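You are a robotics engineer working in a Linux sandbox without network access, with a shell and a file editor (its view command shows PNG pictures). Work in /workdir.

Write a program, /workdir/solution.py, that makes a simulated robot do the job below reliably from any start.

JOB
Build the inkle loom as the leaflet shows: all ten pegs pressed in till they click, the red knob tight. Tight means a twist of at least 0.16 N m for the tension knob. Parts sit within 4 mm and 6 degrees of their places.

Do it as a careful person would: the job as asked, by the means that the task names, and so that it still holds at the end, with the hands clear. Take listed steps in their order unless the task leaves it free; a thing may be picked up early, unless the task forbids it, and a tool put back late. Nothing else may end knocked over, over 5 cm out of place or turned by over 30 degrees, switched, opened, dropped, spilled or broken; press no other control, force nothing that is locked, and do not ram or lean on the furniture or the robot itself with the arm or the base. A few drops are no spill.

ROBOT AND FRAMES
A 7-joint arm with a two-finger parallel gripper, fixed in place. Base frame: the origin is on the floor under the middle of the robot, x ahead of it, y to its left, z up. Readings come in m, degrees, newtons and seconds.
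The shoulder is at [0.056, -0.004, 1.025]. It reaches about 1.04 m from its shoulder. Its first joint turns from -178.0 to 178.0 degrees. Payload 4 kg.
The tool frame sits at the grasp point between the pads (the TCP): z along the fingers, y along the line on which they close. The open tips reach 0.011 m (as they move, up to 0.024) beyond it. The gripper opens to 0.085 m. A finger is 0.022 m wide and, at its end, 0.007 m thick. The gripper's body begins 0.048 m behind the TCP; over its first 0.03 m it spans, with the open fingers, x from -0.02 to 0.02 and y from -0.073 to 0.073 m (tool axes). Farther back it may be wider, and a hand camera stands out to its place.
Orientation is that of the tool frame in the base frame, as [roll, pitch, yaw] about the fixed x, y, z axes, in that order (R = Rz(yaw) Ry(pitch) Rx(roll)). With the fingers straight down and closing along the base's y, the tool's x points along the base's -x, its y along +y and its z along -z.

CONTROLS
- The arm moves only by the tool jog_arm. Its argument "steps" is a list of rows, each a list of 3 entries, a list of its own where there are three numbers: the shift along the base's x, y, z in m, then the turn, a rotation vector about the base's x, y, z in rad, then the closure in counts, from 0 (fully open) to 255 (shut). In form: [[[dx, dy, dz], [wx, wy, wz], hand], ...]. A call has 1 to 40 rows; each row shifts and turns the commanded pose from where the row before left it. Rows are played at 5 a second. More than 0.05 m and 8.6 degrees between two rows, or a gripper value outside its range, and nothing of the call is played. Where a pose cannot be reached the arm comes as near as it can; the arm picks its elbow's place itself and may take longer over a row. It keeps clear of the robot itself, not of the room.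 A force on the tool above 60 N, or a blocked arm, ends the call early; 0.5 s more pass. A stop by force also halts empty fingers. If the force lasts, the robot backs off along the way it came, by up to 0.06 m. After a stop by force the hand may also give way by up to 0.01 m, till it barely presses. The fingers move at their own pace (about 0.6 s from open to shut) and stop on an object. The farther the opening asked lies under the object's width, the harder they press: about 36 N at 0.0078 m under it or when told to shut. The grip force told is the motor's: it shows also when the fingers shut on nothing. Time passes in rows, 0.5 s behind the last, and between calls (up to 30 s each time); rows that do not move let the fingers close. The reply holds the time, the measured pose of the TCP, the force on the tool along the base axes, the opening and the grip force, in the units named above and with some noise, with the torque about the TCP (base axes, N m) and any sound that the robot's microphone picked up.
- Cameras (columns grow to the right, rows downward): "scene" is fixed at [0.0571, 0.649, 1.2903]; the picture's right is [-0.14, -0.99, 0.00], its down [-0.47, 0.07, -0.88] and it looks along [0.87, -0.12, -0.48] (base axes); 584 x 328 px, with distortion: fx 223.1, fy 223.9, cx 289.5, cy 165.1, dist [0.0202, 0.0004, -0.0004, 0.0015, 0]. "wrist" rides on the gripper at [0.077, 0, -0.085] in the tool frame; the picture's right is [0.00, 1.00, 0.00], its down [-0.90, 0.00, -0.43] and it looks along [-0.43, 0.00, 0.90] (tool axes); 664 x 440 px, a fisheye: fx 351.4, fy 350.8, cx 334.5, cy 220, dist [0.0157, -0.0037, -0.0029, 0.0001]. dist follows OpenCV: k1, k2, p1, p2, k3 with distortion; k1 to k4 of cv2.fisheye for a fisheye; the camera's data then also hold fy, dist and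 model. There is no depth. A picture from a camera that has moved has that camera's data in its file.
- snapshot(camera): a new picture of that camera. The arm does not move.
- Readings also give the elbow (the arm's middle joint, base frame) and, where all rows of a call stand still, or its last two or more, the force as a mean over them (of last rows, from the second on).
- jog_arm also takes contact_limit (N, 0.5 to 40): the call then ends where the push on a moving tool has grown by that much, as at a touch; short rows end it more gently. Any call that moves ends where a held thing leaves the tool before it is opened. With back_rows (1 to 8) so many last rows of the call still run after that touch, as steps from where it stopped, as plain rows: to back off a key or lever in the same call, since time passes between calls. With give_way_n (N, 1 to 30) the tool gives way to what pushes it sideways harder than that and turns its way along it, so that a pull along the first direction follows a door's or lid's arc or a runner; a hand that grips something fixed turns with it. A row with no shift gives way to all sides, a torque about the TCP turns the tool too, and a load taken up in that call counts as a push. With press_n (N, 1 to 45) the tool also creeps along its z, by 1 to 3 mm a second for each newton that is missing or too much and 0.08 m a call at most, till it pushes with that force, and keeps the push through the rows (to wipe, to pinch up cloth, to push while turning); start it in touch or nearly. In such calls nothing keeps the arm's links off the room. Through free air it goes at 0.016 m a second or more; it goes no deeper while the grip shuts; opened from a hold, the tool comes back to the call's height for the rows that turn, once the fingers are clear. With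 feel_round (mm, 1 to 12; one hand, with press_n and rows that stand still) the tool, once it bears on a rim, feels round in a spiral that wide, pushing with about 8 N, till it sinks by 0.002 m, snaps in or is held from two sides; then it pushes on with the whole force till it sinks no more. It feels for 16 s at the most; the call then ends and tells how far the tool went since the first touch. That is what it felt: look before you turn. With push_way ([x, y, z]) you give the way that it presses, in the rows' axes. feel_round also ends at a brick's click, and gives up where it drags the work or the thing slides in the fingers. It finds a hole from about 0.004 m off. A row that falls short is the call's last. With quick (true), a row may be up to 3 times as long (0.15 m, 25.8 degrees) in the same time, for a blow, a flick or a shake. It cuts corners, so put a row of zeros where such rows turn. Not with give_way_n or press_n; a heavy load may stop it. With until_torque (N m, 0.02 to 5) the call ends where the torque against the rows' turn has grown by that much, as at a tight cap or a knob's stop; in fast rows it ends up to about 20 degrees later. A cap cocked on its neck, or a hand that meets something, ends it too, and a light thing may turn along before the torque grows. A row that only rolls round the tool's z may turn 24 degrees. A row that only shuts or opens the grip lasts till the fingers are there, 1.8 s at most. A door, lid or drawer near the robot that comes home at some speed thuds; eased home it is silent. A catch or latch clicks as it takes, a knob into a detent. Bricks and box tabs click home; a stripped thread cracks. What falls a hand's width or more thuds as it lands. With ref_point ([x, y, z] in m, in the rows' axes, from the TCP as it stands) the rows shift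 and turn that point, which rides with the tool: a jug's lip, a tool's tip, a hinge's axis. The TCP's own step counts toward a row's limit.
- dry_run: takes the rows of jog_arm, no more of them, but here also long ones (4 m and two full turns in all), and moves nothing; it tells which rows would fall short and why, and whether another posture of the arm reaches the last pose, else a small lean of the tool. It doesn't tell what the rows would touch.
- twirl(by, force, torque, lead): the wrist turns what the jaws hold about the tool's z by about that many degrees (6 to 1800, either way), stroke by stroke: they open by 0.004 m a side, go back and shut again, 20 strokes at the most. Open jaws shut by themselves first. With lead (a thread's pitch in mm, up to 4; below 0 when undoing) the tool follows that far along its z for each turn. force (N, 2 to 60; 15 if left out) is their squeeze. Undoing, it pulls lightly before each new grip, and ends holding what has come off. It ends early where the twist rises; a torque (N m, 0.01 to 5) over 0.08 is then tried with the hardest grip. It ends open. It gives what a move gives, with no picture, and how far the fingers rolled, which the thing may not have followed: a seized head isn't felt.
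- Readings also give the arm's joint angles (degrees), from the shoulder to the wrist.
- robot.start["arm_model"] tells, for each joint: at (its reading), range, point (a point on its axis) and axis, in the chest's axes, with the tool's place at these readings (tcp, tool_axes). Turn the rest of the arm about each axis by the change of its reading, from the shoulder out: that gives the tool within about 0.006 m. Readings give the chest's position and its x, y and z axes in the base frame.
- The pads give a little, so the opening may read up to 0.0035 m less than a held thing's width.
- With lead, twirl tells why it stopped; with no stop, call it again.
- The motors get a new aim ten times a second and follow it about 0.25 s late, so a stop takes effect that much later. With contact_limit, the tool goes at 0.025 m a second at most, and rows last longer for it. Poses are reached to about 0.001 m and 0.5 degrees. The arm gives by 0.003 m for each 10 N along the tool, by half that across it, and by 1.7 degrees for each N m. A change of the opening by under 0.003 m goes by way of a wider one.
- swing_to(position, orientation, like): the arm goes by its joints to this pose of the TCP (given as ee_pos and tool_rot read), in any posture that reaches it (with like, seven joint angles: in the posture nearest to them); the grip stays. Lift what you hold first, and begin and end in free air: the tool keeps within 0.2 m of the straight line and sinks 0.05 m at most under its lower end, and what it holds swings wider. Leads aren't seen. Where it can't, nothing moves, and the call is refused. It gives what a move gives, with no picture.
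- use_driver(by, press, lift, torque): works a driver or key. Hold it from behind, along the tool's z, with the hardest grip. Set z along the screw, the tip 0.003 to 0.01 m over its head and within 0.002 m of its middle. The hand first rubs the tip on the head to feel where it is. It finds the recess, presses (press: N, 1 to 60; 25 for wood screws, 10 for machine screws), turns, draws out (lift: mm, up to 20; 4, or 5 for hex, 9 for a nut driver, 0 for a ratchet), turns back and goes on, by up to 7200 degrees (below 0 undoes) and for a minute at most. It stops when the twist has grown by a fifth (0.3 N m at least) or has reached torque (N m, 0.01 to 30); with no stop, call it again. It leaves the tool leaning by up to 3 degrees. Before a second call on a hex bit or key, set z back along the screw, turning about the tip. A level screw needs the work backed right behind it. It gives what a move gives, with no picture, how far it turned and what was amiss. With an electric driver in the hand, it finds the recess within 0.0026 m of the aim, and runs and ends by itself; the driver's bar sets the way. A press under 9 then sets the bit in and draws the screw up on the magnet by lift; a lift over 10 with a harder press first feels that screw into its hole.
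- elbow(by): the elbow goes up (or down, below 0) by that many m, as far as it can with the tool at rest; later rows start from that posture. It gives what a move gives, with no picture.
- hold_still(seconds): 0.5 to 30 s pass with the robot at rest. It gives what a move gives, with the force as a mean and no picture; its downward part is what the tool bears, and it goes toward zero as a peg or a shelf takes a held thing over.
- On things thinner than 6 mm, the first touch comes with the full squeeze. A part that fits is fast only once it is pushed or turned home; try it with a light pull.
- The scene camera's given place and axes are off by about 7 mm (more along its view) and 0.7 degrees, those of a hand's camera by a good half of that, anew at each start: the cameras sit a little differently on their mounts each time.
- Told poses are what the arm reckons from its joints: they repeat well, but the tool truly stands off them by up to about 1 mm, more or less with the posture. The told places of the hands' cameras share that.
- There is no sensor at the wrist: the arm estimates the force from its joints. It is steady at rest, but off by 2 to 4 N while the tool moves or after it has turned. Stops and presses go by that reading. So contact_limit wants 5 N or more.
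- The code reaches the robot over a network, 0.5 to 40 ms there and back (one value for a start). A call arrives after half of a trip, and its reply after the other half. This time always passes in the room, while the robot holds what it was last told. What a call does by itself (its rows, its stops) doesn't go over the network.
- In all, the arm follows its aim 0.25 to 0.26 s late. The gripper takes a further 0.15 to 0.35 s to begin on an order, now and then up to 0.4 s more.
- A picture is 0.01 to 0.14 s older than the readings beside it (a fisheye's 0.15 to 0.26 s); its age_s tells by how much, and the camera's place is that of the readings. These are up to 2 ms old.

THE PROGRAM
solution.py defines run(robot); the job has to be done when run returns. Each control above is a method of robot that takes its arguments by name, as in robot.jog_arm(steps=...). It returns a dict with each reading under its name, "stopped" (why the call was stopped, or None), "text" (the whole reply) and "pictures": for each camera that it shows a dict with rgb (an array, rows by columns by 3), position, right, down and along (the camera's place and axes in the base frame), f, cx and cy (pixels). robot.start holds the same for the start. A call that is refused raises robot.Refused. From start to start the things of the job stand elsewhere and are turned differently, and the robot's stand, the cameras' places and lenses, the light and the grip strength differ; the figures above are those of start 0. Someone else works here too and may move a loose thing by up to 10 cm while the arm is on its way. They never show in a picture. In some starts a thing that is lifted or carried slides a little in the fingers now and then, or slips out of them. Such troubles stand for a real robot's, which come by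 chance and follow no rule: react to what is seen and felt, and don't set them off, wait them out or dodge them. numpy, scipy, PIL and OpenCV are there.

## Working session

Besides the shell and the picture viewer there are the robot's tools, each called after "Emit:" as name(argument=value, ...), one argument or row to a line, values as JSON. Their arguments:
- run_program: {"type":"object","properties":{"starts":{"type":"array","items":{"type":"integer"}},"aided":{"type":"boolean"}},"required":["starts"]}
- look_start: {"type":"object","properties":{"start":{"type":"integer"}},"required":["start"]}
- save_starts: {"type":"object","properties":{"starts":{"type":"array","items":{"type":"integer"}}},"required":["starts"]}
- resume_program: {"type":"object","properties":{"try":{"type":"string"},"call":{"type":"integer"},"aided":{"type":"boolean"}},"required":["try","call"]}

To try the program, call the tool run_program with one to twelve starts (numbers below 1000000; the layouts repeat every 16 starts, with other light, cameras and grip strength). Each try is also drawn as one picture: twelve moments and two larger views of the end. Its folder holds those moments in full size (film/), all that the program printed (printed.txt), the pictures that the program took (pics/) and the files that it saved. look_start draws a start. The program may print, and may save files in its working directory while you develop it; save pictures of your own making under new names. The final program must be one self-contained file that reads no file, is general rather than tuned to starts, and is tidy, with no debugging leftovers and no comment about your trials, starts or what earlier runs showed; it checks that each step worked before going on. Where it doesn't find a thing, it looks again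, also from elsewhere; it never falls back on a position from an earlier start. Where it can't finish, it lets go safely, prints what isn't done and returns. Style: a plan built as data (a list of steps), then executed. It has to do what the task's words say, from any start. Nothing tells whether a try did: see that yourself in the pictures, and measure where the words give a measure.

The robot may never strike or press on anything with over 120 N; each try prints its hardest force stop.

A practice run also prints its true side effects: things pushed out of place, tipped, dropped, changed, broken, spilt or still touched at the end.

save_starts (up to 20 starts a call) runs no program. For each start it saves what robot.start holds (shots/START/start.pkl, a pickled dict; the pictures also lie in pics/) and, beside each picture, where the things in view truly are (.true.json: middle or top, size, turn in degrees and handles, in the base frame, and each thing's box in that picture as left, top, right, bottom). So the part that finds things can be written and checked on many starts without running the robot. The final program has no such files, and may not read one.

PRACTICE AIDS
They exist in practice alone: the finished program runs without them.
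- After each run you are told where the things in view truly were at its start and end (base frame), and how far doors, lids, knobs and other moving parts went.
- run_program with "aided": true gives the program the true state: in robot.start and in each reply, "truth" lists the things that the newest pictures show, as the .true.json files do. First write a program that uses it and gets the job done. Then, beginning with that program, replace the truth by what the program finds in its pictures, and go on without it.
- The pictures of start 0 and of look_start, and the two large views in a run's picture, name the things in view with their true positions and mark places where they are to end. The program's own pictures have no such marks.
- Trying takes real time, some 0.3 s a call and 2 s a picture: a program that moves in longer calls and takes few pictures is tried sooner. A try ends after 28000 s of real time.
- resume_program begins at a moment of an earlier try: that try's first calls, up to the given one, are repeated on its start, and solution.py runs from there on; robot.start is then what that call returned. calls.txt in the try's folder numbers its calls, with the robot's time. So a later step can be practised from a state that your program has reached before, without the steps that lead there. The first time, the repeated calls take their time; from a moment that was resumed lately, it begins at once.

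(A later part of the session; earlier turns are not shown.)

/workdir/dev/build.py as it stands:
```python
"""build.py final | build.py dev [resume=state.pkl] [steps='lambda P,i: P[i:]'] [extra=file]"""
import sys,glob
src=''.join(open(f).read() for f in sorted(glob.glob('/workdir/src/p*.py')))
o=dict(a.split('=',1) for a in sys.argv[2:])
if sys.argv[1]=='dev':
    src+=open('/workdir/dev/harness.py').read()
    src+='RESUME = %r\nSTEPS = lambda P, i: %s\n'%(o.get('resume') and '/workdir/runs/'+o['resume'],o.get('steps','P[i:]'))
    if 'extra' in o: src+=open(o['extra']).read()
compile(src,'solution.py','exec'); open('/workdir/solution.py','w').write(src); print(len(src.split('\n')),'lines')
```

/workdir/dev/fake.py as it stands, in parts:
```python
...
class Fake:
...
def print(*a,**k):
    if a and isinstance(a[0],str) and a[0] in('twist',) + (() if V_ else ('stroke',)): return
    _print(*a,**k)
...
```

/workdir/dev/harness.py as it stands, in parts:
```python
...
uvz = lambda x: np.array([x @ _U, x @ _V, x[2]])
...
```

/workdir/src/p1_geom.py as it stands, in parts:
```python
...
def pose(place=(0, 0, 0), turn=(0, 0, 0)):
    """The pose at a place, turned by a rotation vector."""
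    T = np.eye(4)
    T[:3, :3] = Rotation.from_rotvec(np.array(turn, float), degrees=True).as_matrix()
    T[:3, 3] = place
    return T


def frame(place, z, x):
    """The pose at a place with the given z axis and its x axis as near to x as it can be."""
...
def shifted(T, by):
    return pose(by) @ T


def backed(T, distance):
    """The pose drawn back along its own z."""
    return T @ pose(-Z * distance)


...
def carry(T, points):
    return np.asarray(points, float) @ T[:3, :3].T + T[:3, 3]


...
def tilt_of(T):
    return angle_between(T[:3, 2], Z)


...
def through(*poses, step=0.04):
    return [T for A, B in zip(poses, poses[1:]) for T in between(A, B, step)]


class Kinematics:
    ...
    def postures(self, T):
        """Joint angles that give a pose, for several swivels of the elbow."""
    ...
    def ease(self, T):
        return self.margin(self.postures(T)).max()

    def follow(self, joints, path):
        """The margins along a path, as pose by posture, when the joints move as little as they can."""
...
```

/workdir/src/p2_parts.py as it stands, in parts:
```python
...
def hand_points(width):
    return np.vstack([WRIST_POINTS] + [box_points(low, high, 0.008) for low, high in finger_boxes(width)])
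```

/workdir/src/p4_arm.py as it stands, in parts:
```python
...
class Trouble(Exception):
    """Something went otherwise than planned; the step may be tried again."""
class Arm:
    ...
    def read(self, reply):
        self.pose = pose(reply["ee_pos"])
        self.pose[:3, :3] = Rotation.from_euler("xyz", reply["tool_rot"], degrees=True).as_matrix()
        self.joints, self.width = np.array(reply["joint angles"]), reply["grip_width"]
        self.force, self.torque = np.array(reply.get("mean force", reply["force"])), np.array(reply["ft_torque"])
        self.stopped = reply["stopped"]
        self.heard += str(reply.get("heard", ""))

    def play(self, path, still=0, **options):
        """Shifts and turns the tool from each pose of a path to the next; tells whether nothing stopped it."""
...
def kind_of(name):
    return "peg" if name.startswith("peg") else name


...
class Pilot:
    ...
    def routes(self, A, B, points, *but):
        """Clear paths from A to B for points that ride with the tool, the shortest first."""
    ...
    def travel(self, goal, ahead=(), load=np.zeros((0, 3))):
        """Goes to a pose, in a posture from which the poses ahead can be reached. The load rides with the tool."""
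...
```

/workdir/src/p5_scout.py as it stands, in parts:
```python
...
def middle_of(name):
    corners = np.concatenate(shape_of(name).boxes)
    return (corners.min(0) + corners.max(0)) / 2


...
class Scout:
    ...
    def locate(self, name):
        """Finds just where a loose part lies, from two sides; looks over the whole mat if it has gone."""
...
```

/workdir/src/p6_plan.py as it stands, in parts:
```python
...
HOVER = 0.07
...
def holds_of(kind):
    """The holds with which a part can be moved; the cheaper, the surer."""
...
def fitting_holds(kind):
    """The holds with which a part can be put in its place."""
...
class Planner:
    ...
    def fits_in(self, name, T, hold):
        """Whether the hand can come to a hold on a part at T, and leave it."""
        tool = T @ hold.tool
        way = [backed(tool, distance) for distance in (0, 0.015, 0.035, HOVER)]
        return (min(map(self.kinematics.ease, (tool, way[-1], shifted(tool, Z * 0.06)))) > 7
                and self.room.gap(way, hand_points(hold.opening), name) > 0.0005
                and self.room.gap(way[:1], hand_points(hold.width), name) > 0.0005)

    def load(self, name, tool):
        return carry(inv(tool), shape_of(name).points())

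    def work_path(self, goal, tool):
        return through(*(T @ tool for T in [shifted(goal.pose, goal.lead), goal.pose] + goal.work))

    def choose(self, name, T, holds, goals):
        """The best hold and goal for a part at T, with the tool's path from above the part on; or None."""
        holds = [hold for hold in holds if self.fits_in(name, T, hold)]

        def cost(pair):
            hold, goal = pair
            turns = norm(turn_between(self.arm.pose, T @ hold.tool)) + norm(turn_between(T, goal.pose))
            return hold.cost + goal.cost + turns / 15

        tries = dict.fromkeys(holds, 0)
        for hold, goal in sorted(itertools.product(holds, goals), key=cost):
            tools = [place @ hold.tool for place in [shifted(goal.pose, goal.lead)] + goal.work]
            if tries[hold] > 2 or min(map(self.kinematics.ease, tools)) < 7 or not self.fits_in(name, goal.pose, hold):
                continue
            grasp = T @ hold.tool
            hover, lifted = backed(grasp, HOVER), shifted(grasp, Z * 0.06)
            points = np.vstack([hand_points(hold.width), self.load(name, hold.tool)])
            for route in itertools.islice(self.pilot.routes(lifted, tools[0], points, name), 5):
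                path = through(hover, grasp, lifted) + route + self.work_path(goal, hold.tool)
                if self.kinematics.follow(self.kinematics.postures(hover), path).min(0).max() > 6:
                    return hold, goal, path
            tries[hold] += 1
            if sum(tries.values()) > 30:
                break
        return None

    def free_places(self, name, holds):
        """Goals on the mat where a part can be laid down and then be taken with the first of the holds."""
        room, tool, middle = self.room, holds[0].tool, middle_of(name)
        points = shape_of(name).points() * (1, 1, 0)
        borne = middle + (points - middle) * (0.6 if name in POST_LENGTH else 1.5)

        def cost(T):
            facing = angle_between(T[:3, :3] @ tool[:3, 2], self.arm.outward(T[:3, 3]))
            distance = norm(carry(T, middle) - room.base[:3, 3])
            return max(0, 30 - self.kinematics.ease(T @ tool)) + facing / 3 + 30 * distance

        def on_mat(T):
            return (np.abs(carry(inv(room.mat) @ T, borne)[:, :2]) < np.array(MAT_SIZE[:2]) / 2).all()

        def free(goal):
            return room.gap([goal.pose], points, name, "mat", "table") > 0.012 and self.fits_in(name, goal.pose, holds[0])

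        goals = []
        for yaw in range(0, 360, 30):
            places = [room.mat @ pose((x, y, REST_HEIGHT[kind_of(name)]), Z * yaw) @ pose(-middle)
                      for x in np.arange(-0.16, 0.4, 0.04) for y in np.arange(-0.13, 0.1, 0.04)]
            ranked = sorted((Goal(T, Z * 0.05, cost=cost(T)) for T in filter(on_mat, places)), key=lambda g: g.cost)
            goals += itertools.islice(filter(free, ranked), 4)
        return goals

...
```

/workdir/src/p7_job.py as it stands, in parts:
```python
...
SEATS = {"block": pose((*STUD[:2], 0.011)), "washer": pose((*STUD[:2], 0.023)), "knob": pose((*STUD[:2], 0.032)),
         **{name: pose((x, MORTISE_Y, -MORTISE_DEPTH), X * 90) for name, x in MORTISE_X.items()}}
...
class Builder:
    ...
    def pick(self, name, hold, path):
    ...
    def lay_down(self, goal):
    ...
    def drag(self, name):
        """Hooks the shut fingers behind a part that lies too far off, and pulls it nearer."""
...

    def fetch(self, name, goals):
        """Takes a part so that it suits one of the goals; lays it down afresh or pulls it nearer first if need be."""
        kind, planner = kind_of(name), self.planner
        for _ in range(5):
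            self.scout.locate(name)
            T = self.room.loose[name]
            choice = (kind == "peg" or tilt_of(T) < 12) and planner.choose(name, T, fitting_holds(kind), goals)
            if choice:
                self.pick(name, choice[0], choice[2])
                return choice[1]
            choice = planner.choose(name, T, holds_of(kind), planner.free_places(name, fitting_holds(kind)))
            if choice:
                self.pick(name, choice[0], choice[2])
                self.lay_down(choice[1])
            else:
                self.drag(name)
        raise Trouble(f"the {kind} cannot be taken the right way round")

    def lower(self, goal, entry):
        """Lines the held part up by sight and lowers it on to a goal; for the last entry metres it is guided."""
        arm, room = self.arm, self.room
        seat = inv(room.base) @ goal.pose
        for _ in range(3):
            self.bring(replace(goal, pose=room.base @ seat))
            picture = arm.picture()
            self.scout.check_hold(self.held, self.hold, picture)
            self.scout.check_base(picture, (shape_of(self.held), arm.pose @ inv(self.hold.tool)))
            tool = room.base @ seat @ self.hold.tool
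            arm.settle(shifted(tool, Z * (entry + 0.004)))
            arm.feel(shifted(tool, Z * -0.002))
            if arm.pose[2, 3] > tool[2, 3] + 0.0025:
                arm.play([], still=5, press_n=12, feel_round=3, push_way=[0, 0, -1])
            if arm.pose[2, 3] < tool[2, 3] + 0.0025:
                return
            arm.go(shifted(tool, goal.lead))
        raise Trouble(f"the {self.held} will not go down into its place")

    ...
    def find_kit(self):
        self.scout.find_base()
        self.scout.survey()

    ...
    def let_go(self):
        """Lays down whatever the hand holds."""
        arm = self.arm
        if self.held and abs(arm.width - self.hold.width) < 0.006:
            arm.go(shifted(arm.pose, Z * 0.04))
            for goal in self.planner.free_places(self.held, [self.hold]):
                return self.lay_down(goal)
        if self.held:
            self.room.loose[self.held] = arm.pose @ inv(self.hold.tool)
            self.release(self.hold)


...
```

```bash
cd /workdir && cat > tmp/a.py <<'E'
import sys; sys.argv=['x']
exec(open('/workdir/dev/fake.py').read().split("if __name__")[0]); V_=True
r=Fake(0); b=r.b=Builder(r); b.find_kit(); P=b.planner; k=b.arm.kinematics
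for n in ('short post','medium post','knob','washer','block'): del b.room.loose[n]
for n in ('short post','medium post','knob','washer','block'): b.room.fitted[n]=SEATS[n]
name='tall post';T=b.room.loose[name]
goals=P.free_places(name,fitting_holds(name)); holds=[h for h in holds_of(name) if P.fits_in(name,T,h)]
for g in goals:
    h=holds[0]
    tools=[shifted(g.pose,g.lead)@h.tool]
    out=[round(k.ease(tools[0])),P.fits_in(name,g.pose,h)]
    if out[0]>7 and out[1]:
        grasp=T@h.tool; hover, lifted = backed(grasp, HOVER), shifted(grasp, Z * 0.06)
        points = np.vstack([hand_points(h.width), P.load(name, h.tool)])
        for route in itertools.islice(b.pilot.routes(lifted, tools[0], points, name), 25):
            path = through(hover, grasp, lifted) + route + P.work_path(g, h.tool)
            out.append(round(k.follow(k.postures(hover), path).min(0).max()))
    print(carry(inv(b.room.base)@g.pose,middle_of(name)),round(np.degrees(np.arctan2(g.pose[1,0],g.pose[0,0]))+45),round(g.cost),out)
print(P.choose(name,T,holds,goals) is not None)
E
python3 tmp/a.py;  python3 dev/fake.py -v 0 | tail -32
```

```text
   swing [-108.  -12. -108.  109.  -36.   31.   35.] [-39.  15. -72.  99.  24.  53. -21.] dev 0.04 sink 0.00
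   swing [-28.  38. -82.  78.  33.  92.  59.] [ 18.   4.   0. 118.  -1.   8.   1.] dev 0.11 sink 0.08
   free tall post 20 cpu 1.7
[ 0.12  -0.14  -0.027] 60 30 [-13, np.False_]
[ 0.16  -0.14  -0.027] 60 31 [-13, np.False_]
[ 0.2   -0.14  -0.027] 60 31 [-13, np.False_]
[ 0.24  -0.14  -0.027] 60 32 [-13, np.False_]
[ 0.16  -0.14  -0.027] 90 25 [-13, np.False_]
[ 0.16  -0.18  -0.027] 90 26 [-13, np.False_]
[ 0.2   -0.14  -0.027] 90 26 [-13, np.False_]
[ 0.2   -0.18  -0.027] 90 26 [-13, np.False_]
[ 0.16  -0.1   -0.027] 120 21 [-13, np.False_]
[ 0.16  -0.14  -0.027] 120 22 [-13, np.False_]
[ 0.2   -0.1   -0.027] 120 22 [-13, np.False_]
[ 0.2   -0.14  -0.027] 120 23 [-13, np.False_]
[ 0.2   -0.1   -0.027] 150 22 [-13, np.False_]
[ 0.24  -0.06  -0.027] 150 23 [-13, np.False_]
[ 0.2   -0.14  -0.027] 150 23 [-13, np.False_]
[ 0.24  -0.1   -0.027] 150 23 [-13, np.False_]
[ 0.24  -0.02  -0.027] 180 26 [-13, np.False_]
[ 0.24  -0.06  -0.027] 180 26 [-13, np.False_]
[ 0.24  -0.1   -0.027] 180 27 [-13, np.False_]
[ 0.28  -0.06  -0.027] 180 28 [-13, np.False_]
   choose tall post False usable 7 cpu 0.1
False
stroke 16 2256 False 0 0
stroke 16 2288 False 0 0
stroke 16 2320 True 0 0
stroke 16 2352 True 0 0
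   choose short post False usable 0 cpu 0.0
   free short post 32 cpu 1.4
   pick short post tilt 0 w 0.04 cost 0 len 20 t 328
   lay [ 0.16  -0.14  -0.027] 120
   pick short post tilt 45 w 0.04 cost 0 len 28 t 353
   choose medium post False usable 0 cpu 0.0
   free medium post 25 cpu 1.6
   pick medium post tilt 30 w 0.04 cost 15 len 16 t 379
   lay [ 0.12  -0.18  -0.027] 60
   pick medium post tilt 45 w 0.04 cost 0 len 24 t 401
   choose tall post False usable 0 cpu 0.0
   free tall post 20 cpu 1.7
   choose tall post False usable 7 cpu 0.3
stand the tall post in its mortise: the tall post lies where it cannot be taken
   choose tall post False usable 0 cpu 0.0
   free tall post 20 cpu 1.7
   choose tall post False usable 7 cpu 0.3
stand the tall post in its mortise: the tall post lies where it cannot be taken
   choose tall post False usable 0 cpu 0.0
   free tall post 20 cpu 1.8
   choose tall post False usable 7 cpu 0.3
stand the tall post in its mortise: the tall post lies where it cannot be taken
   choose tall post False usable 0 cpu 0.0
   free tall post 20 cpu 1.8
   choose tall post False usable 7 cpu 0.3
stand the tall post in its mortise: the tall post lies where it cannot be taken
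FAILED 0 stand the tall post in its mortise
0 sim 442 [44, 26, 20, 48, 185, 49, 49] pics 76 swings 2 lays 3 drags 0 margin 9 cpu 24
```

```bash
cd /workdir && cat > dev/ed.py <<'E'
def sub(f,a,b,n=1):
    f='/workdir/'+f; s=open(f).read(); assert s.count(a)>=1,(f,a); open(f,'w').write(s.replace(a,b) if n==0 else s.replace(a,b,n))
def cut(f,a,b,new):
    f='/workdir/'+f; s=open(f).read(); i=s.index(a); j=s.index(b,i) if b else len(s); open(f,'w').write(s[:i]+new+s[j:])
E
python3 - <<'E'
exec(open('/workdir/dev/ed.py').read())
cut('src/p7_job.py','    def fetch(','    def lower(','''    def fetch(self, name, goals):
        """Takes a part so that it suits one of the goals; lays it down afresh or pulls it nearer first if need be."""
        kind, planner = kind_of(name), self.planner
        holds, fitting = holds_of(kind), fitting_holds(kind)
        for _ in range(6):
            self.scout.locate(name)
            T = self.room.loose[name]
            choice = (kind == "peg" or tilt_of(T) < 12) and planner.choose(name, T, fitting, goals)
            if choice:
                self.pick(name, choice[0], choice[2])
                return choice[1]
            choice = (planner.choose(name, T, holds, planner.free_places(name, fitting[0]))
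                      or planner.choose(name, T, holds, planner.free_places(name, min(holds, key=lambda h: h.cost))))
            if choice:
                self.pick(name, choice[0], choice[2])
                self.lay_down(choice[1])
            else:
                self.drag(name)
        raise Trouble(f"the {kind} cannot be taken the right way round")

''')
sub('src/p6_plan.py','''    def free_places(self, name, holds):
        """Goals on the mat where a part can be laid down and then be taken with the first of the holds."""
        room, tool, middle = self.room, holds[0].tool, middle_of(name)''','''    def free_places(self, name, hold):
        """Goals on the mat where a part can be laid down and then be taken with a hold."""
        room, tool, middle = self.room, hold.tool, middle_of(name)''')
sub('src/p6_plan.py','goal.pose, holds[0])','goal.pose, hold)')
sub('src/p7_job.py','free_places(self.held, [self.hold])','free_places(self.held, self.hold)')
E
(python3 dev/fake.py -v 0 1 2 6 > tmp/f1.txt 2>&1 &  python3 dev/fake.py -v 8 10 14 5 > tmp/f2.txt 2>&1; wait); cat tmp/f1.txt tmp/f2.txt | grep -v "stroke\|peg\|swing\|free\|choose"
```

```text
   pick block tilt 12 w 0.034 cost 12 len 24 t 50
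   pick washer tilt 8 w 0.028 cost 16 len 10 t 75
   pick knob tilt 10 w 0.031 cost 20 len 13 t 95
   lay [-0.04  -0.1   -0.026] 0
   pick knob tilt 10 w 0.031 cost 20 len 23 t 119
   pick short post tilt 0 w 0.04 cost 0 len 20 t 328
   lay [ 0.16  -0.14  -0.027] 120
   pick short post tilt 45 w 0.04 cost 0 len 28 t 353
   pick medium post tilt 30 w 0.04 cost 15 len 16 t 379
   lay [ 0.12  -0.18  -0.027] 60
   pick medium post tilt 45 w 0.04 cost 0 len 24 t 401
   pick tall post tilt 45 w 0.04 cost 36 len 14 t 429
   lay [ 0.16  -0.14  -0.027] -60
   pick tall post tilt 0 w 0.04 cost 0 len 29 t 458
   lay [ 0.2   -0.14  -0.027] 150
   pick tall post tilt 45 w 0.04 cost 0 len 33 t 484
   pick block tilt 0 w 0.034 cost 0 len 17 t 37
   pick washer tilt 0 w 0.028 cost 0 len 12 t 60
   pick knob tilt 0 w 0.031 cost 0 len 24 t 81
   pick short post tilt 0 w 0.04 cost 0 len 18 t 253
   lay [ 0.12  -0.14  -0.027] 90
   pick short post tilt 45 w 0.04 cost 0 len 26 t 276
   pick medium post tilt 0 w 0.04 cost 0 len 20 t 304
   lay [ 0.12  -0.14  -0.027] 90
   pick medium post tilt 45 w 0.04 cost 0 len 26 t 328
   pick tall post tilt 0 w 0.04 cost 0 len 22 t 372
   lay [ 0.2   -0.1   -0.027] 120
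   pick tall post tilt 45 w 0.04 cost 0 len 31 t 397
   pick block tilt 0 w 0.034 cost 0 len 20 t 37
   pick washer tilt 0 w 0.028 cost 0 len 12 t 61
   pick knob tilt 0 w 0.031 cost 0 len 24 t 81
   pick short post tilt 0 w 0.04 cost 0 len 17 t 253
   lay [ 0.08  -0.14  -0.027] 180
   pick short post tilt 45 w 0.04 cost 0 len 33 t 276
   pick medium post tilt 0 w 0.04 cost 0 len 17 t 306
   lay [ 0.08  -0.14  -0.027] 180
   pick medium post tilt 45 w 0.04 cost 0 len 33 t 329
   pick tall post tilt 45 w 0.04 cost 36 len 13 t 357
   lay [ 0.2   -0.1   -0.027] -30
   pick tall post tilt 0 w 0.04 cost 0 len 31 t 377
   lay [ 0.16  -0.1   -0.027] 120
   pick tall post tilt 45 w 0.04 cost 0 len 31 t 403
   pick block tilt 12 w 0.034 cost 12 len 13 t 37
   pick washer tilt 8 w 0.028 cost 16 len 10 t 60
   pick knob tilt 10 w 0.031 cost 20 len 24 t 79
   pick short post tilt 15 w 0.04 cost 8 len 18 t 288
   lay [ 0.08  -0.14  -0.027] 180
   pick short post tilt 45 w 0.04 cost 0 len 33 t 312
   pick medium post tilt 45 w 0.04 cost 0 len 28 t 341
   pick tall post tilt 45 w 0.04 cost 0 len 27 t 401
   pick block tilt 0 w 0.034 cost 0 len 15 t 37
   pick washer tilt 0 w 0.028 cost 0 len 12 t 60
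   pick knob tilt 0 w 0.031 cost 0 len 23 t 80
   pick short post tilt 45 w 0.04 cost 0 len 28 t 252
   pick medium post tilt 45 w 0.04 cost 0 len 23 t 279
   pick tall post tilt 45 w 0.04 cost 0 len 36 t 323
   pick block tilt 12 w 0.066 cost 22 len 14 t 36
   pick washer tilt 16 w 0.028 cost 32 len 10 t 58
   pick knob tilt 10 w 0.031 cost 20 len 12 t 78
   lay [-0.04  -0.1   -0.026] 150
   pick knob tilt 20 w 0.031 cost 40 len 23 t 112
   pick short post tilt 45 w 0.04 cost 0 len 32 t 347
   pick medium post tilt 0 w 0.04 cost 0 len 21 t 376
   lay [ 0.12  -0.14  -0.027] 120
   pick medium post tilt 45 w 0.04 cost 0 len 28 t 399
   pick tall post tilt 45 w 0.04 cost 70 len 14 t 443
   lay [ 0.16  -0.14  -0.027] -90
   pick tall post tilt 0 w 0.04 cost 0 len 26 t 464
   lay [ 0.2   -0.14  -0.027] 150
   pick tall post tilt 45 w 0.04 cost 0 len 33 t 497
   pick block tilt 0 w 0.034 cost 0 len 19 t 37
   pick washer tilt 8 w 0.028 cost 16 len 10 t 63
   pick knob tilt 10 w 0.031 cost 20 len 25 t 83
   pick short post tilt 30 w 0.04 cost 20 len 23 t 286
   lay [-0.08  -0.14  -0.027] 90
   pick short post tilt 45 w 0.04 cost 0 len 26 t 310
   pick medium post tilt 45 w 0.04 cost 0 len 27 t 346
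   pick tall post tilt 45 w 0.04 cost 23 len 12 t 390
   lay [ 0.16  -0.14  -0.027] -60
   pick tall post tilt 0 w 0.04 cost 0 len 31 t 408
   lay [ 0.16  -0.1   -0.027] 120
   pick tall post tilt 45 w 0.04 cost 0 len 31 t 434
   pick block tilt 0 w 0.034 cost 0 len 18 t 37
   pick washer tilt 0 w 0.028 cost 0 len 12 t 61
   pick knob tilt 0 w 0.031 cost 0 len 26 t 80
   pick short post tilt 45 w 0.04 cost 0 len 31 t 252
   pick medium post tilt 0 w 0.04 cost 8 len 24 t 281
   lay [ 0.2   -0.1   -0.027] 120
   pick medium post tilt 45 w 0.04 cost 0 len 28 t 306
   pick tall post tilt 45 w 0.04 cost 0 len 33 t 333
```

```bash
cd /workdir && python3 dev/build.py dev
```

```text
1525 lines
```

Emit:
run_program(
  starts=[13,16,26],
  aided=true,
)

```text
start 13: the program ran to its end; ended at 156 s after 118 calls; force stops 0; side effects: none; picture: runs/020_start13/film.png
truly, at the start (base frame, m): short post middle [0.754, -0.009, 0.758], turned -45.0 degrees; tall post middle [0.899, -0.069, 0.758], turned -45.0 degrees; medium post middle [0.82, -0.046, 0.758], turned -45.0 degrees; tension block middle [0.418, 0.193, 0.762], turned 27.0 degrees; brass washer middle [0.569, 0.131, 0.76], turned -45.0 degrees; warp peg middle [0.294, 0.421, 0.763], turned -45.0 degrees; warp peg middle [0.323, 0.392, 0.763], turned -45.0 degrees; warp peg middle [0.353, 0.362, 0.763], turned -45.0 degrees; warp peg middle [0.383, 0.332, 0.763], turned -45.0 degrees; warp peg middle [0.412, 0.302, 0.763], turned -45.0 degrees; warp peg middle [0.386, 0.513, 0.763], turned -45.0 degrees; warp peg middle [0.415, 0.483, 0.763], turned -45.0 degrees; warp peg middle [0.445, 0.454, 0.763], turned -45.0 degrees; warp peg middle [0.475, 0.424, 0.763], turned -45.0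 degrees; warp peg middle [0.504, 0.394, 0.763], turned -45.0 degrees; tension knob middle [0.714, 0.055, 0.759], turned 28.0 degrees
truly, at the end (base frame, m): short post middle [0.755, -0.009, 0.758], turned -45.0 degrees; tall post middle [0.899, -0.069, 0.758], turned -45.0 degrees; medium post middle [0.82, -0.046, 0.758], turned -45.0 degrees; tension block middle [0.694, 0.2, 0.796], turned -46.0 degrees; brass washer middle [0.713, 0.223, 0.808], turned -32.0 degrees; warp peg middle [0.294, 0.421, 0.763], turned -45.0 degrees; warp peg middle [0.323, 0.392, 0.763], turned -45.0 degrees; warp peg middle [0.353, 0.362, 0.763], turned -45.0 degrees; warp peg middle [0.383, 0.332, 0.763], turned -45.0 degrees; warp peg middle [0.413, 0.302, 0.763], turned -45.0 degrees; warp peg middle [0.386, 0.513, 0.763], turned -45.0 degrees; warp peg middle [0.415, 0.483, 0.763], turned -45.0 degrees; warp peg middle [0.445, 0.454, 0.763], turned -45.0 degrees; warp peg middle [0.475, 0.424, 0.763], turned -45.0 degrees; warp peg middle [0.504, 0.394, 0.763], turned -45.0 degrees; tension knob middle [0.713, 0.223, 0.825], turned -47.0 degrees
TROUBLE c109 p26 the knob does not sit in its place
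TROUBLE c112 p27 the knob does not sit in its place
TROUBLE c115 p28 the knob does not sit in its place
TROUBLE c118 p29 the knob does not sit in its place
Not done: turn the knob tight; stand the short post in its mortise; stand the medium post in its mortise; stand the tall post in its mortise; press peg 1 into the short p
END t 155.8 calls 118 pics 29 cpu 24

start 16: the program ran to its end; ended at 185 s after 140 calls; force stops 0; side effects: none; picture: runs/020_start16/film.png
truly, at the start (base frame, m): short post middle [0.765, -0.069, 0.758], turned -32.0 degrees; tall post middle [0.964, -0.174, 0.756], turned -98.0 degrees; medium post middle [0.855, -0.081, 0.758], turned -45.0 degrees; tension block middle [0.47, 0.158, 0.762], turned 76.0 degrees; brass washer middle [0.605, 0.096, 0.76], turned -45.0 degrees; warp peg middle [0.329, 0.386, 0.763], turned -45.0 degrees; warp peg middle [0.359, 0.356, 0.763], turned -45.0 degrees; warp peg middle [0.388, 0.326, 0.763], turned -45.0 degrees; warp peg middle [0.418, 0.297, 0.763], turned -45.0 degrees; warp peg middle [0.448, 0.267, 0.763], turned -45.0 degrees; warp peg middle [0.421, 0.478, 0.763], turned -45.0 degrees; warp peg middle [0.451, 0.448, 0.763], turned -45.0 degrees; warp peg middle [0.48, 0.418, 0.763], turned -45.0 degrees; warp peg middle [0.51, 0.389, 0.763], turned -45.0 degrees; warp peg middle [0.54, 0.359, 0.763], turned -45.0 degrees; tension knob middle [0.657, -0.062, 0.753], turned -57.0 degrees
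truly, at the end (base frame, m): short post middle [0.765, -0.069, 0.758], turned -32.0 degrees; tall post middle [0.964, -0.174, 0.756], turned -98.0 degrees; medium post middle [0.855, -0.081, 0.758], turned -45.0 degrees; tension block middle [0.731, 0.169, 0.796], turned -45.0 degrees; brass washer middle [0.75, 0.191, 0.808], turned -34.0 degrees; warp peg middle [0.329, 0.386, 0.763], turned -45.0 degrees; warp peg middle [0.359, 0.356, 0.763], turned -45.0 degrees; warp peg middle [0.388, 0.326, 0.763], turned -45.0 degrees; warp peg middle [0.418, 0.297, 0.763], turned -45.0 degrees; warp peg middle [0.448, 0.267, 0.763], turned -45.0 degrees; warp peg middle [0.421, 0.478, 0.763], turned -45.0 degrees; warp peg middle [0.451, 0.448, 0.763], turned -45.0 degrees; warp peg middle [0.48, 0.418, 0.763], turned -45.0 degrees; warp peg middle [0.51, 0.389, 0.763], turned -45.0 degrees; warp peg middle [0.54, 0.359, 0.763], turned -45.0 degrees; tension knob middle [0.75, 0.191, 0.825], turned -124.0 degrees
TROUBLE c131 p30 the knob does not sit in its place
TROUBLE c134 p31 the knob does not sit in its place
TROUBLE c137 p32 the knob does not sit in its place
TROUBLE c140 p33 the knob does not sit in its place
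Not done: turn the knob tight; stand the short post in its mortise; stand the medium post in its mortise; stand the tall post in its mortise; press peg 1 into the short p
END t 184.7 calls 140 pics 33 cpu 26

start 26: the program ran to its end; ended at 182 s after 148 calls; force stops 0; side effects: none; picture: runs/020_start26/film.png
truly, at the start (base frame, m): short post middle [0.87, 0.121, 0.758], turned 105.0 degrees; tall post middle [1.007, -0.031, 0.755], turned -163.0 degrees; medium post middle [0.635, 0.171, 0.758], turned -41.0 degrees; tension block middle [0.527, 0.315, 0.762], turned -45.0 degrees; brass washer middle [0.605, 0.237, 0.76], turned -45.0 degrees; warp peg middle [0.329, 0.527, 0.763], turned -45.0 degrees; warp peg middle [0.359, 0.497, 0.763], turned -45.0 degrees; warp peg middle [0.389, 0.468, 0.763], turned -45.0 degrees; warp peg middle [0.418, 0.438, 0.763], turned -45.0 degrees; warp peg middle [0.448, 0.408, 0.763], turned -45.0 degrees; warp peg middle [0.421, 0.619, 0.763], turned -45.0 degrees; warp peg middle [0.451, 0.589, 0.763], turned -45.0 degrees; warp peg middle [0.48, 0.56, 0.763], turned -45.0 degrees; warp peg middle [0.51, 0.53, 0.763], turned -45.0 degrees; warp peg middle [0.54, 0.5, 0.763], turned -45.0 degrees; tension knob middle [0.412, 0.324, 0.753], turned 112.0 degrees
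truly, at the end (base frame, m): short post middle [0.87, 0.121, 0.758], turned 105.0 degrees; tall post middle [1.007, -0.031, 0.755], turned -163.0 degrees; medium post middle [0.635, 0.171, 0.758], turned -41.0 degrees; tension block middle [0.729, 0.311, 0.796], turned -45.0 degrees; warp peg middle [0.329, 0.527, 0.763], turned -45.0 degrees; warp peg middle [0.359, 0.497, 0.763], turned -45.0 degrees; warp peg middle [0.389, 0.468, 0.763], turned -45.0 degrees; warp peg middle [0.418, 0.438, 0.763], turned -45.0 degrees; warp peg middle [0.448, 0.408, 0.763], turned -45.0 degrees; warp peg middle [0.421, 0.619, 0.763], turned -45.0 degrees; warp peg middle [0.451, 0.589, 0.763], turned -45.0 degrees; warp peg middle [0.481, 0.56, 0.763], turned -45.0 degrees; warp peg middle [0.51, 0.53, 0.763], turned -45.0 degrees; warp peg middle [0.54, 0.5, 0.763], turned -45.0 degrees; tension knob middle [0.75, 0.332, 0.825], turned 77.0 degrees; loom base middle [0.704, 0.35, 0.784], turned -45.0 degrees
TROUBLE c43 p13 the fingers did not get round the block
TROUBLE c139 p33 the knob does not sit in its place
TROUBLE c142 p34 the knob does not sit in its place
TROUBLE c145 p35 the knob does not sit in its place
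TROUBLE c148 p36 the knob does not sit in its place
Not done: turn the knob tight; stand the short post in its mortise; stand the medium post in its mortise; stand the tall post in its mortise; press peg 1 into the short p
END t 182.0 calls 148 pics 36 cpu 27
```

```bash
cd /workdir; sed -n '/^STEP 3/,$p' runs/020_start13/log.txt | cut -c1-220 | head -50; sed -n '/^STEP 1/,/^STEP 2/p' runs/020_start26/log.txt | cut -c1-220; sed -n '/^STEP 3/,/^STEP 4/p' runs/020_start26/log.txt | cut -c1-220
```

```text
STEP 3 start the knob on the stud call 79 t 118.0 cpu 21
    c80 t120.2  try_route<travel n6  [421.2 536.7 855. ] F [ 0.4 -0.9 -2. ] w85.3 q [ 19  41   2  93  42  30 -44]   
    c83 t123.2  try_route<travel n5  [465.1 499.2 856.1] F [ 2.1  0.1 -0.7] w85.3 q [-32  48 -41  92  22  25  -9]   
  recognise#116 knob [21, 22] 1 of 1 cpu 0.6
       [167.4 -96.5 -25.2]  err [-0.4 -0.5 -1.2] yaw 0.0/28 tilt 0.0/0
  pick knob tilt 0 w 0.031 cost 0
    c86 t127.6  try_route<travel n4  [465.8 542.8 844.8] F [ 1.2 -0.6 -3.1] w51.2 q [ -2  59 -17  50  15  73 -12]   
  fit#118 confirm knob [21, 22, 23] sup 0.79 n337 moved [-0.1 -0.1  0.3] [-0.7 -0.2  0. ] err [-0.6 -0.6 -0.9] yaw 0.0/28 tilt 0.7/0
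  fit#119 confirm knob [23] sup 0.79 n112 moved [-0.1 -0.1  0. ] [-0. -0.  0.] err [-0.7 -0.7 -0.9] yaw 0.0/28 tilt 0.0/0
    c89 t129.2  pick<pick n2  [465.3 543.1 797.7] F [ 1.6 -0.5  0.4] w50.8 q [ -1  62 -16  52  16  68 -12]   
    c90 t130.9  feel<pick n6 {'contact_limit': 6} [465.2 542.6 775.4] F [-1.3 -0.8 -0.3] w51.2 q [ -1  63 -16  54  16  65 -13]   
    c91 t132.8  grip<pick n1  [465.3 542.6 775.2] F [-1.6 -0.5  0.1] w32.4 q [ -1  63 -16  54  16  64 -13]   
    c92 t133.7  pick<pick n2  [465.1 542.8 834.8] F [-0.6 -1.1 -3.6] w32.0 q [ -1  60 -16  50  14  72 -12]   
    c93 t135.8  try_route<travel n7  [345.4 661.3 861.6] F [-1.1  0.1 -1.4] w32.0 q [ 14  64 -17  34  15  82 -10]   
  fit#121 check_hold knob [24] sup 0.75 n85 moved [-0.3 -0.4  0.3] [-0.  -0.3 -0. ] err [-1.  -0.9 -2. ] yaw 14.2/42 tilt 0.5/3
  fit#122 check_base base [24] sup 0.95 n564 moved [ 0.6 -0.2 -0. ] [-0.1  0.2 -0. ] at [300.1 641.7 783.2] yaw -45.79
    c96 t137.5  settle<lower n2  [345.7 661.2 840.8] F [-1.5 -1.3 -4.9] w32.0 q [ 14  67 -17  33  15  82  -9]   
    c97 t138.4  settle<lower n2  [348.  661.9 846.8] F [-0.4  0.6 -1. ] w32.0 q [ 15  66 -16  32  15  83  -9]   
    c98 t139.3  settle<lower n2  [346.4 661.4 844. ] F [ 0.4 -1.6 -0.6] w32.0 q [ 14  66 -17  34  15  82 -10]   
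    c99 t140.7  feel<lower n2 {'contact_limit': 6} [345.9 661.7 840.8] F [-1.6  0.8  1. ] w32.0 q [ 14  66 -16  34  15  82 -10]  stopped in row 2: the force on the tool changed by as much as was asked; the commanded pos 
    c100 t142.6  wind<start_knob n6 {'quick': True, 'until_torque': 0.45} [345.9 662.7 840.4] F [-0.9  0.6 -0.9] w32.0 q [ 30  67  45  37 -42  85 -79]   
    c101 t143.7  grip<start_knob n1  [347.9 661.4 840.5] F [-0.2  1.2 -1. ] w51.6 q [ 30  67  45  38 -41  84 -78]   
    c102 t145.4  wind<start_knob n6 {'quick': False} [347.1 662.3 840.4] F [-0.4  1.8 -1.3] w51.6 q [ 28  67  38  35 -34  84 -37]   
    c103 t146.1  grip<release n1  [347.1 662.3 840.2] F [-0.   1.5 -0.8] w51.6 q [ 28  67  38  36 -35  84 -37]   
    c104 t147.1  release<start_knob n2  [347.5 662.7 910.7] F [-0.1  1.4 -1.3] w51.6 q [ 26  65  37  26 -33  94 -40]   
  fit#124 check_base base [25] sup 0.98 n449 moved [0.8 0.5 0.2] [-0.  -0.1 -0. ] at [300.9 642.2 783.4] yaw -45.80
  fit#125 check_seat knob [25] sup 0.82 n110 moved [-1.2 -0.1  1.1] [ 0.3 -0.3  0. ] err [-0.4 -0.3 -1.1] yaw -45.8/-47 tilt 0.2/0
STEP 4 turn the knob tight call 106 t 147.8 cpu 23
    c107 t149.9  try_route<travel n7  [347.8 661.5 908.8] F [ 0.7  1.  -1.4] w51.6 q [ 25  65  34  25 -30  94   8]   
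  fit#127 check_base base [26] sup 0.96 n629 moved [0.5 0.  0. ] [-0.1  0.1  0.1] at [301.4 642.3 783.4] yaw -45.74
  fit#128 check_seat knob [26] sup 0.00 n0 moved [-0. -0.  0.] [-0.  0. -0.] err [ 1.3 -0.1 -2.3] yaw -45.7/-47 tilt 0.3/0
TROUBLE c109 p26 the knob does not sit in its place
turn the knob tight: the knob does not sit in its place
    c110 t151.7  try_route<travel n1  [347.9 661.6 909.2] F [ 1.2  1.2 -0.9] w51.6 q [ 25  65  34  25 -30  94   8]   
  fit#130 check_base base [27] sup 0.96 n629 moved [ 0.1 -0.1 -0.1] [-0.1  0.1 -0. ] at [301.4 642.2 783.3] yaw -45.75
  fit#131 check_seat knob [27] sup 0.00 n0 moved [0. 0. 0.] [ 0. -0.  0.] err [ 1.4 -0.1 -2.4] yaw -45.7/-47 tilt 0.4/0
TROUBLE c112 p27 the knob does not sit in its place
turn the knob tight: the knob does not sit in its place
    c113 t153.4  try_route<travel n1  [348.3 662.6 910.9] F [ 1.1  0.1 -2.4] w51.6 q [ 25  64  34  26 -30  94   7]   
  fit#133 check_base base [28] sup 0.97 n629 moved [-0.  -0.1 -0.1] [-0.1  0.  -0. ] at [301.4 642.1 783.2] yaw -45.76
  fit#134 check_seat knob [28] sup 0.00 n0 moved [0. 0. 0.] [ 0.  0. -0.] err [ 1.4 -0.2 -2.6] yaw -45.8/-47 tilt 0.5/0
TROUBLE c115 p28 the knob does not sit in its place
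turn the knob tight: the knob does not sit in its place
    c116 t155.1  try_route<travel n1  [348.7 662.2 908.9] F [ 0.8  0.8 -1.7] w51.6 q [ 25  65  34  24 -30  95   7]   
  fit#136 check_base base [29] sup 0.96 n628 moved [-0.  -0.   0.1] [-0.1  0.1 -0. ] at [301.4 642.1 783.3] yaw -45.78
  fit#137 check_seat knob [29] sup 0.00 n0 moved [-0. -0.  0.] [-0. -0.  0.] err [ 1.4 -0.2 -2.6] yaw -45.8/-47 tilt 0.6/0
TROUBLE c118 p29 the knob does not sit in its place
turn the knob tight: the knob does not sit in its place
Not done: turn the knob tight; stand the short post in its mortise; stand the medium post in its mortise; stand the tall post in its mortise; press peg 1 into the short post; press peg 2 into the short post; press peg 1 
END t 155.8 calls 118 pics 29 cpu 24
STEP 1 set the tension block over the stud call 30 t 40.0 cpu 18
    c31 t53.5  try_route<travel n6  [115.3 567.7 860.8] F [ 1.3 -2.5 -1.1] w85.3 q [ 80  38  45 112 -22  16  11]   
    c34 t56.1  try_route<travel n5  [173.2 557.9 859.3] F [ 0.4 -1.8 -1.3] w85.3 q [ 15  33  -4 111 -54  24  60]   
  recognise#82 block [11, 12] 1 of 1 cpu 0.5
       [ -99.7 -150.5  -22.3]  err [ 0.3 -0.7 -0.3] yaw -45.0/-45 tilt 0.0/0
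  pick block tilt 12 w 0.066 cost 22
    c37 t58.9  try_route<travel n4  [151.5 606.9 843. ] F [ 1.7 -2.7 -1.2] w85.3 q [ 45  41  20  90 -24  41  31]   
  fit#84 confirm block [11, 12, 13] sup 0.94 n950 moved [ 0.1  0.1 -0.2] [-0.5 -0.8  0. ] err [ 0.4 -0.5 -0.5] yaw -44.9/-45 tilt 0.9/0
  fit#85 confirm block [13] sup 0.96 n316 moved [ 0.1  0.  -0. ] [ 0.  -0.   0.1] err [ 0.4 -0.5 -0.6] yaw -44.8/-45 tilt 0.0/0
    c40 t60.7  pick<pick n2  [150.  618.4 796.1] F [ 1.1 -1.5 -1.1] w85.3 q [ 43  46  17  90 -26  36  33]   
    c41 t62.3  feel<pick n6 {'contact_limit': 6} [151.  619.8 785.2] F [-0.2 -0.1  1.9] w85.3 q [ 42  47  16  90 -26  35  34]  stopped in row 5: the force on the tool changed by as much as was asked; the commanded pos 
    c42 t63.0  grip<release n1  [150.6 619.8 785.5] F [-0.7  0.1  1.8] w85.3 q [ 43  47  17  90 -26  35  33]   
    c43 t64.0  release<pick n2  [150.8 605.1 853.9] F [-0.8 -0.4  1.1] w85.3 q [ 44  40  19  90 -23  42  30]   
TROUBLE c43 p13 the fingers did not get round the block
set the tension block over the stud: the fingers did not get round the block
    c44 t65.3  try_route<travel n3  [115.3 568.3 858.3] F [1.2 1.9 0.7] w85.3 q [ 78  38  43 112 -15  16   4]   
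    c47 t67.8  try_route<travel n5  [171.6 557.3 858.7] F [-1.6  1.2 -0.3] w85.3 q [  9  33 -13 111 -47  20  54]   
  recognise#89 block [14, 15] 1 of 1 cpu 0.5
       [-160.6 -164.5  -21.5]  err [ 0.2 -0.5  0.5] yaw -49.8/-50 tilt 0.0/0
  pick block tilt 12 w 0.066 cost 22
    c50 t70.7  try_route<travel n3  [ 90.1 594.  844.2] F [-0.4 -0.5  0.1] w85.3 q [ 52  38  19  95 -20  38  17]   
  fit#91 confirm block [14, 15, 16] sup 0.85 n900 moved [ 0.2  0.3 -1. ] [-0.2 -0.6  0.1] err [ 0.4 -0.2 -0.5] yaw -49.7/-50 tilt 0.6/0
  fit#92 confirm block [16] sup 0.95 n316 moved [ 0.1  0.  -0. ] [ 0.  -0.   0.1] err [ 0.5 -0.1 -0.5] yaw -49.6/-50 tilt 0.0/0
    c53 t72.5  pick<pick n2  [ 91.6 603.9 796.7] F [-0.1  0.3  1.3] w85.3 q [ 50  44  16  95 -22  32  19]   
    c54 t74.2  feel<pick n6 {'contact_limit': 6} [ 90.9 607.5 773.8] F [ 0.8 -0.5  0.1] w85.3 q [ 49  46  14  95 -22  30  19]   
    c55 t76.0  grip<pick n1  [ 91.1 607.6 774.1] F [ 0.5 -0.6 -0.3] w65.9 q [ 49  46  15  95 -22  30  19]   
    c56 t77.0  pick<pick n2  [ 92.5 608.7 834.5] F [-0.5 -0.5 -3. ] w65.9 q [ 52  41  19  93 -21  38  18]   
    c57 t79.4  try_route<travel n9  [295.7 760.6 857.1] F [-0.4 -1.1 -1.6] w65.9 q [ 27  67  16  28 -20  74  26]   
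  fit#94 check_hold block [17] sup 0.59 n209 moved [0.1 0.1 1. ] [-0.8  0.   0.1] err [0.5 0.3 0.8] yaw -45.3/-46 tilt 0.8/0
  fit#95 check_base base [17] sup 0.98 n612 moved [-0.  -0.5 -0.1] [ 0. -0.  0.] at [249.9 744.8 783.9] yaw -45.02
    c60 t81.2  settle<lower n2  [295.6 760.7 842.6] F [ 0.8  0.1 -1.6] w65.9 q [ 28  66  15  33 -20  70  27]   
    c61 t82.1  settle<lower n2  [295.8 760.5 842.3] F [ 0.2  0.5 -1.8] w65.9 q [ 27  66  15  33 -20  70  27]   
    c62 t84.8  feel<lower n10 {'contact_limit': 6} [296.2 761.1 808.2] F [ 0.7 -1.4  2.1] w65.9 q [ 27  68  15  35 -20  66  28]  stopped in row 10: the force on the tool changed by as much as was asked; the commanded po 
    c63 t85.9  grip<release n1  [296.2 761.1 808.1] F [ 0.4 -1.8  2.1] w85.3 q [ 27  69  15  34 -20  67  28]   
    c64 t86.9  release<set_block n2  [296.9 745.8 877.2] F [ 0.1 -0.8  1.3] w85.3 q [ 27  63  14  35 -19  72  28]   
  fit#97 check_base base [18] sup 0.83 n529 moved [-0.2  0.5  0.1] [ 0.1 -0.   0. ] at [249.7 745.2 784. ] yaw -44.99
  fit#98 check_seat block [18] sup 0.92 n262 moved [ 0.3 -0.7 -0.9] [ 0.4 -1.  -0.1] err [-0.3 -0.1 -2.1] yaw -45.1/-45 tilt 1.1/0
STEP 2 put the washer on the stud call 66 t 87.6 cpu 20
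STEP 3 start the knob on the stud call 89 t 111.2 cpu 21
    c90 t113.9  try_route<travel n9  [ 31.4 491.2 851.1] F [1.3 0.2 0.8] w85.3 q [ 94  32  44 127   0   7 -12]   
    c93 t117.0  try_route<travel n5  [ 90.4 489.4 851.9] F [ 0.6  0.1 -1.2] w85.3 q [ -7  34 -42 125  -1   7  15]   
  recognise#131 knob [24, 25] 1 of 1 cpu 0.6
       [-187.8 -225.2  -30.1] sup 0.68 err [-0.2 -0.1  0.2] yaw -10.6/112 tilt 46.5/43
  pick knob tilt 20 w 0.031 cost 40
    c96 t125.7  try_route<travel n24  [ 53.5 478.2 833.3] F [ 0.2  0.1 -0.6] w51.1 q [  53   26    6  133  -37   -8 -132]   
  fit#133 confirm knob [24, 25, 26] sup 0.75 n316 moved [0.1 0.  0.5] [ 0.1 -0.   0. ] err [-0.1 -0.1  0.8] yaw -10.6/112 tilt 46.6/43
  fit#134 confirm knob [26] sup 0.88 n90 moved [0. 0. 0.] [ 0. -0.  0.] err [-0.  -0.1  0.8] yaw -10.6/112 tilt 46.6/43
    c99 t127.5  pick<pick n2  [ 58.2 501.  792. ] F [-0.3  1.  -0.8] w51.1 q [  46   35   -2  131  -28  -15 -140]   
    c100 t129.2  feel<pick n6 {'contact_limit': 6} [ 60.7 510.  772. ] F [0.4 0.3 1.2] w51.1 q [  44   39   -3  129  -27  -17 -140]   
    c101 t131.1  grip<pick n1  [ 60.4 510.2 772. ] F [0.4 0.8 0.5] w31.3 q [  45   39   -3  129  -28  -17 -140]   
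    c102 t132.0  pick<pick n2  [ 59.8 511.  832.8] F [ 0.7 -0.4  0. ] w31.3 q [  53   28    8  128  -33   -4 -135]   
    c103 t135.1  try_route<travel n9  [243.5 649.3 828.9] F [ 1.3 -0.2  0.1] w31.3 q [  44   63   27   48   -5   78 -104]   
  fit#136 check_hold knob [27] sup 0.82 n84 moved [ 0.1 -0.   0.2] [-0.5  0.3 -0. ] err [-0.8  0.1 -0.5] yaw 44.9/150 tilt 0.3/4
    c106 t137.6  lay_down<fetch n1  [244.1 647.6 789.8] F [ 1.1 -1.3  0.8] w31.3 q [  45   65   26   51   -5   72 -105]   
    c107 t138.9  feel<lay_down n4 {'contact_limit': 6} [244.9 648.4 778.7] F [0.8 1.6 1.9] w31.3 q [  44   66   26   50   -6   72 -105]   
    c108 t140.2  grip<release n1  [245.  648.3 777.6] F [0.9 1.9 0.9] w51.1 q [  44   66   26   50   -6   72 -105]   
    c109 t141.9  release<lay_down n2  [224.5 660.6 843.3] F [0.2 1.3 0.2] w51.1 q [  45   63   26   44   -5   81 -106]   
    c110 t146.1  try_route<travel n14  [212.5 624.3 856.2] F [0.8 1.1 0. ] w85.3 q [ 47  40  13  97  30  25 -34]   
    c113 t149.2  try_route<travel n5  [266.1 604.5 855.9] F [-0.8  0.3 -0.9] w85.3 q [ -9  45 -35  97   9  21   2]   
  recognise#156 knob [28, 29] 1 of 1 cpu 0.6
       [   2.  -100.6  -25. ]  err [ 0.2 -0.1 -0.6] yaw -0.0/150 tilt 0.0/0
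  pick knob tilt 20 w 0.031 cost 40
    c116 t153.7  try_route<travel n4  [251.9 613.8 843.3] F [ 0.1  1.5 -0.3] w51.1 q [  5  44 -27  90  21  32   7]   
  fit#158 confirm knob [28, 29, 30] sup 0.84 n305 moved [-0.1  0.1  0.1] [-0.2  0.3 -0. ] err [ 0.1  0.  -0.4] yaw -0.0/150 tilt 0.3/0
  fit#159 confirm knob [30] sup 0.88 n90 moved [0. 0. 0.] [-0.  0. -0.] err [ 0.2  0.  -0.4] yaw -0.0/150 tilt 0.0/0
    c119 t155.4  pick<pick n2  [252.1 629.7 798.2] F [ 1.   0.6 -0.8] w51.1 q [  8  50 -24  88  22  28   6]   
    c120 t157.2  feel<pick n6 {'contact_limit': 6} [251.6 638.  778. ] F [-0.3  0.8  0.5] w51.1 q [  8  52 -23  87  22  26   6]   
    c121 t158.7  grip<pick n1  [251.5 638.  777.9] F [-0.5  0.7  0.2] w31.0 q [  8  52 -23  87  22  26   6]   
    c122 t159.6  pick<pick n2  [251.7 638.1 838. ] F [-0.4  0.7 -1. ] w31.0 q [  7  47 -26  85  20  34   8]   
    c123 t161.4  try_route<travel n6  [298.1 758.4 863.7] F [-1.6 -0.  -0.3] w31.0 q [ 11  64 -33  42  20  62  31]   
  fit#161 check_hold knob [31] sup 0.79 n82 moved [ 0.2 -0.5 -0. ] [-0.3  0.3  0. ] err [ 0.1 -0.  -1.2] yaw 14.9/165 tilt 0.3/1
  fit#162 check_base base [31] sup 0.93 n471 moved [-0.1 -0.1  0.3] [ 0.1 -0.1  0. ] at [249.9 745.2 783.9] yaw -45.00
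    c126 t163.2  settle<lower n2  [297.3 759.2 846.9] F [-1.1  0.3 -0.1] w31.0 q [ 10  66 -33  43  20  59  31]   
    c127 t164.1  settle<lower n2  [297.5 758.9 848. ] F [-1.1 -0.3  0. ] w31.0 q [ 10  65 -33  43  20  59  31]   
    c128 t165.1  settle<lower n2  [297.3 759.1 847. ] F [-1.1 -0.8  0.3] w31.0 q [ 10  65 -32  43  20  59  31]   
    c129 t166.0  feel<lower n2 {'contact_limit': 6} [297.  758.2 843.4] F [-1.8  0.3  2.9] w31.0 q [ 10  66 -33  44  20  59  32]   
    c130 t168.1  wind<start_knob n6 {'quick': True, 'until_torque': 0.45} [288.2 763.1 843.1] F [-4.  -4.9  3.8] w31.0 q [ 43  71  47  31 -28  74 -52]   
    c131 t170.2  grip<start_knob n1  [288.3 763.  843.2] F [-0.5 -0.1  0. ] w51.1 q [ 43  71  47  31 -28  73 -52]   
    c132 t172.1  wind<start_knob n6 {'quick': False} [293.7 759.3 841.3] F [ 0.3 -0.3 -0.4] w51.1 q [ 38  60  29  54 -27  51   3]   
    c133 t172.9  grip<release n1  [293.7 759.4 841.1] F [ 0.3 -0.2 -0.4] w51.1 q [ 38  60  29  54 -27  51   3]   
    c134 t174.0  release<start_knob n2  [281.5 737.3 907. ] F [0.4 1.1 0. ] w51.1 q [ 41  53  32  57 -27  55   3]   
  fit#164 check_base base [32] sup 0.98 n379 moved [ 0.3  0.2 -0.5] [0. 0. 0.] at [250.2 745.5 783.4] yaw -44.99
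  fit#165 check_seat knob [32] sup 0.90 n90 moved [-1.  -0.1  0.5] [-0.  -0.1  0. ] err [-0.3  0.2 -1.4] yaw -45.0/77 tilt 0.2/0
STEP 4 turn the knob tight call 136 t 174.7 cpu 26
```

```bash
cd /workdir && cat > tmp/x_servo.py <<'E'
def probe(self):
    arm=self.arm
    for name,T in (('knob',frame(_U*0.345+_V*0.661+Z*0.89,-Z,_V)),('peg',frame(_U*0.25+_V*0.60+Z*0.92,-Z+_V*0.27,-_V))):
        self.pilot.travel(T); arm.play([],still=10)
        C=arm.pose[:3,3].copy(); print(name,arm.joints)
        for d,n,kw in [(-Z*0.016,1,{}),(Z*0.004,1,{}),(-Z*0.001,1,{}),(Z*0.001,1,{}),(Z*0.012,1,{}),(-Z*0.016,4,{}),(Z*0.016,4,{}),(-Z*0.016,4,{'contact_limit':10}),(_V*0.016,1,{}),(-_V*0.002,1,{}),(_V*0.001,1,{}),(-_V*0.015,1,{}),(_U*0.016,1,{}),(-_U*0.001,1,{}),(Z*0.04,1,{}),(-Z*0.04,1,{})]:
            A=arm.pose; arm.play([shifted(A,d*i/n) for i in range(n+1)],**kw); C+=d; out=[uvz(arm.pose[:3,3]-C)*1000]
            for i in range(3): arm.play([],still=1); out.append(uvz(arm.pose[:3,3]-C)*1000)
            print('X',uvz(d)*1000,n,kw,*out)
E
python3 dev/build.py dev "steps=[Step('probe',probe)]" extra=tmp/x_servo.py
```

```text
1534 lines
```

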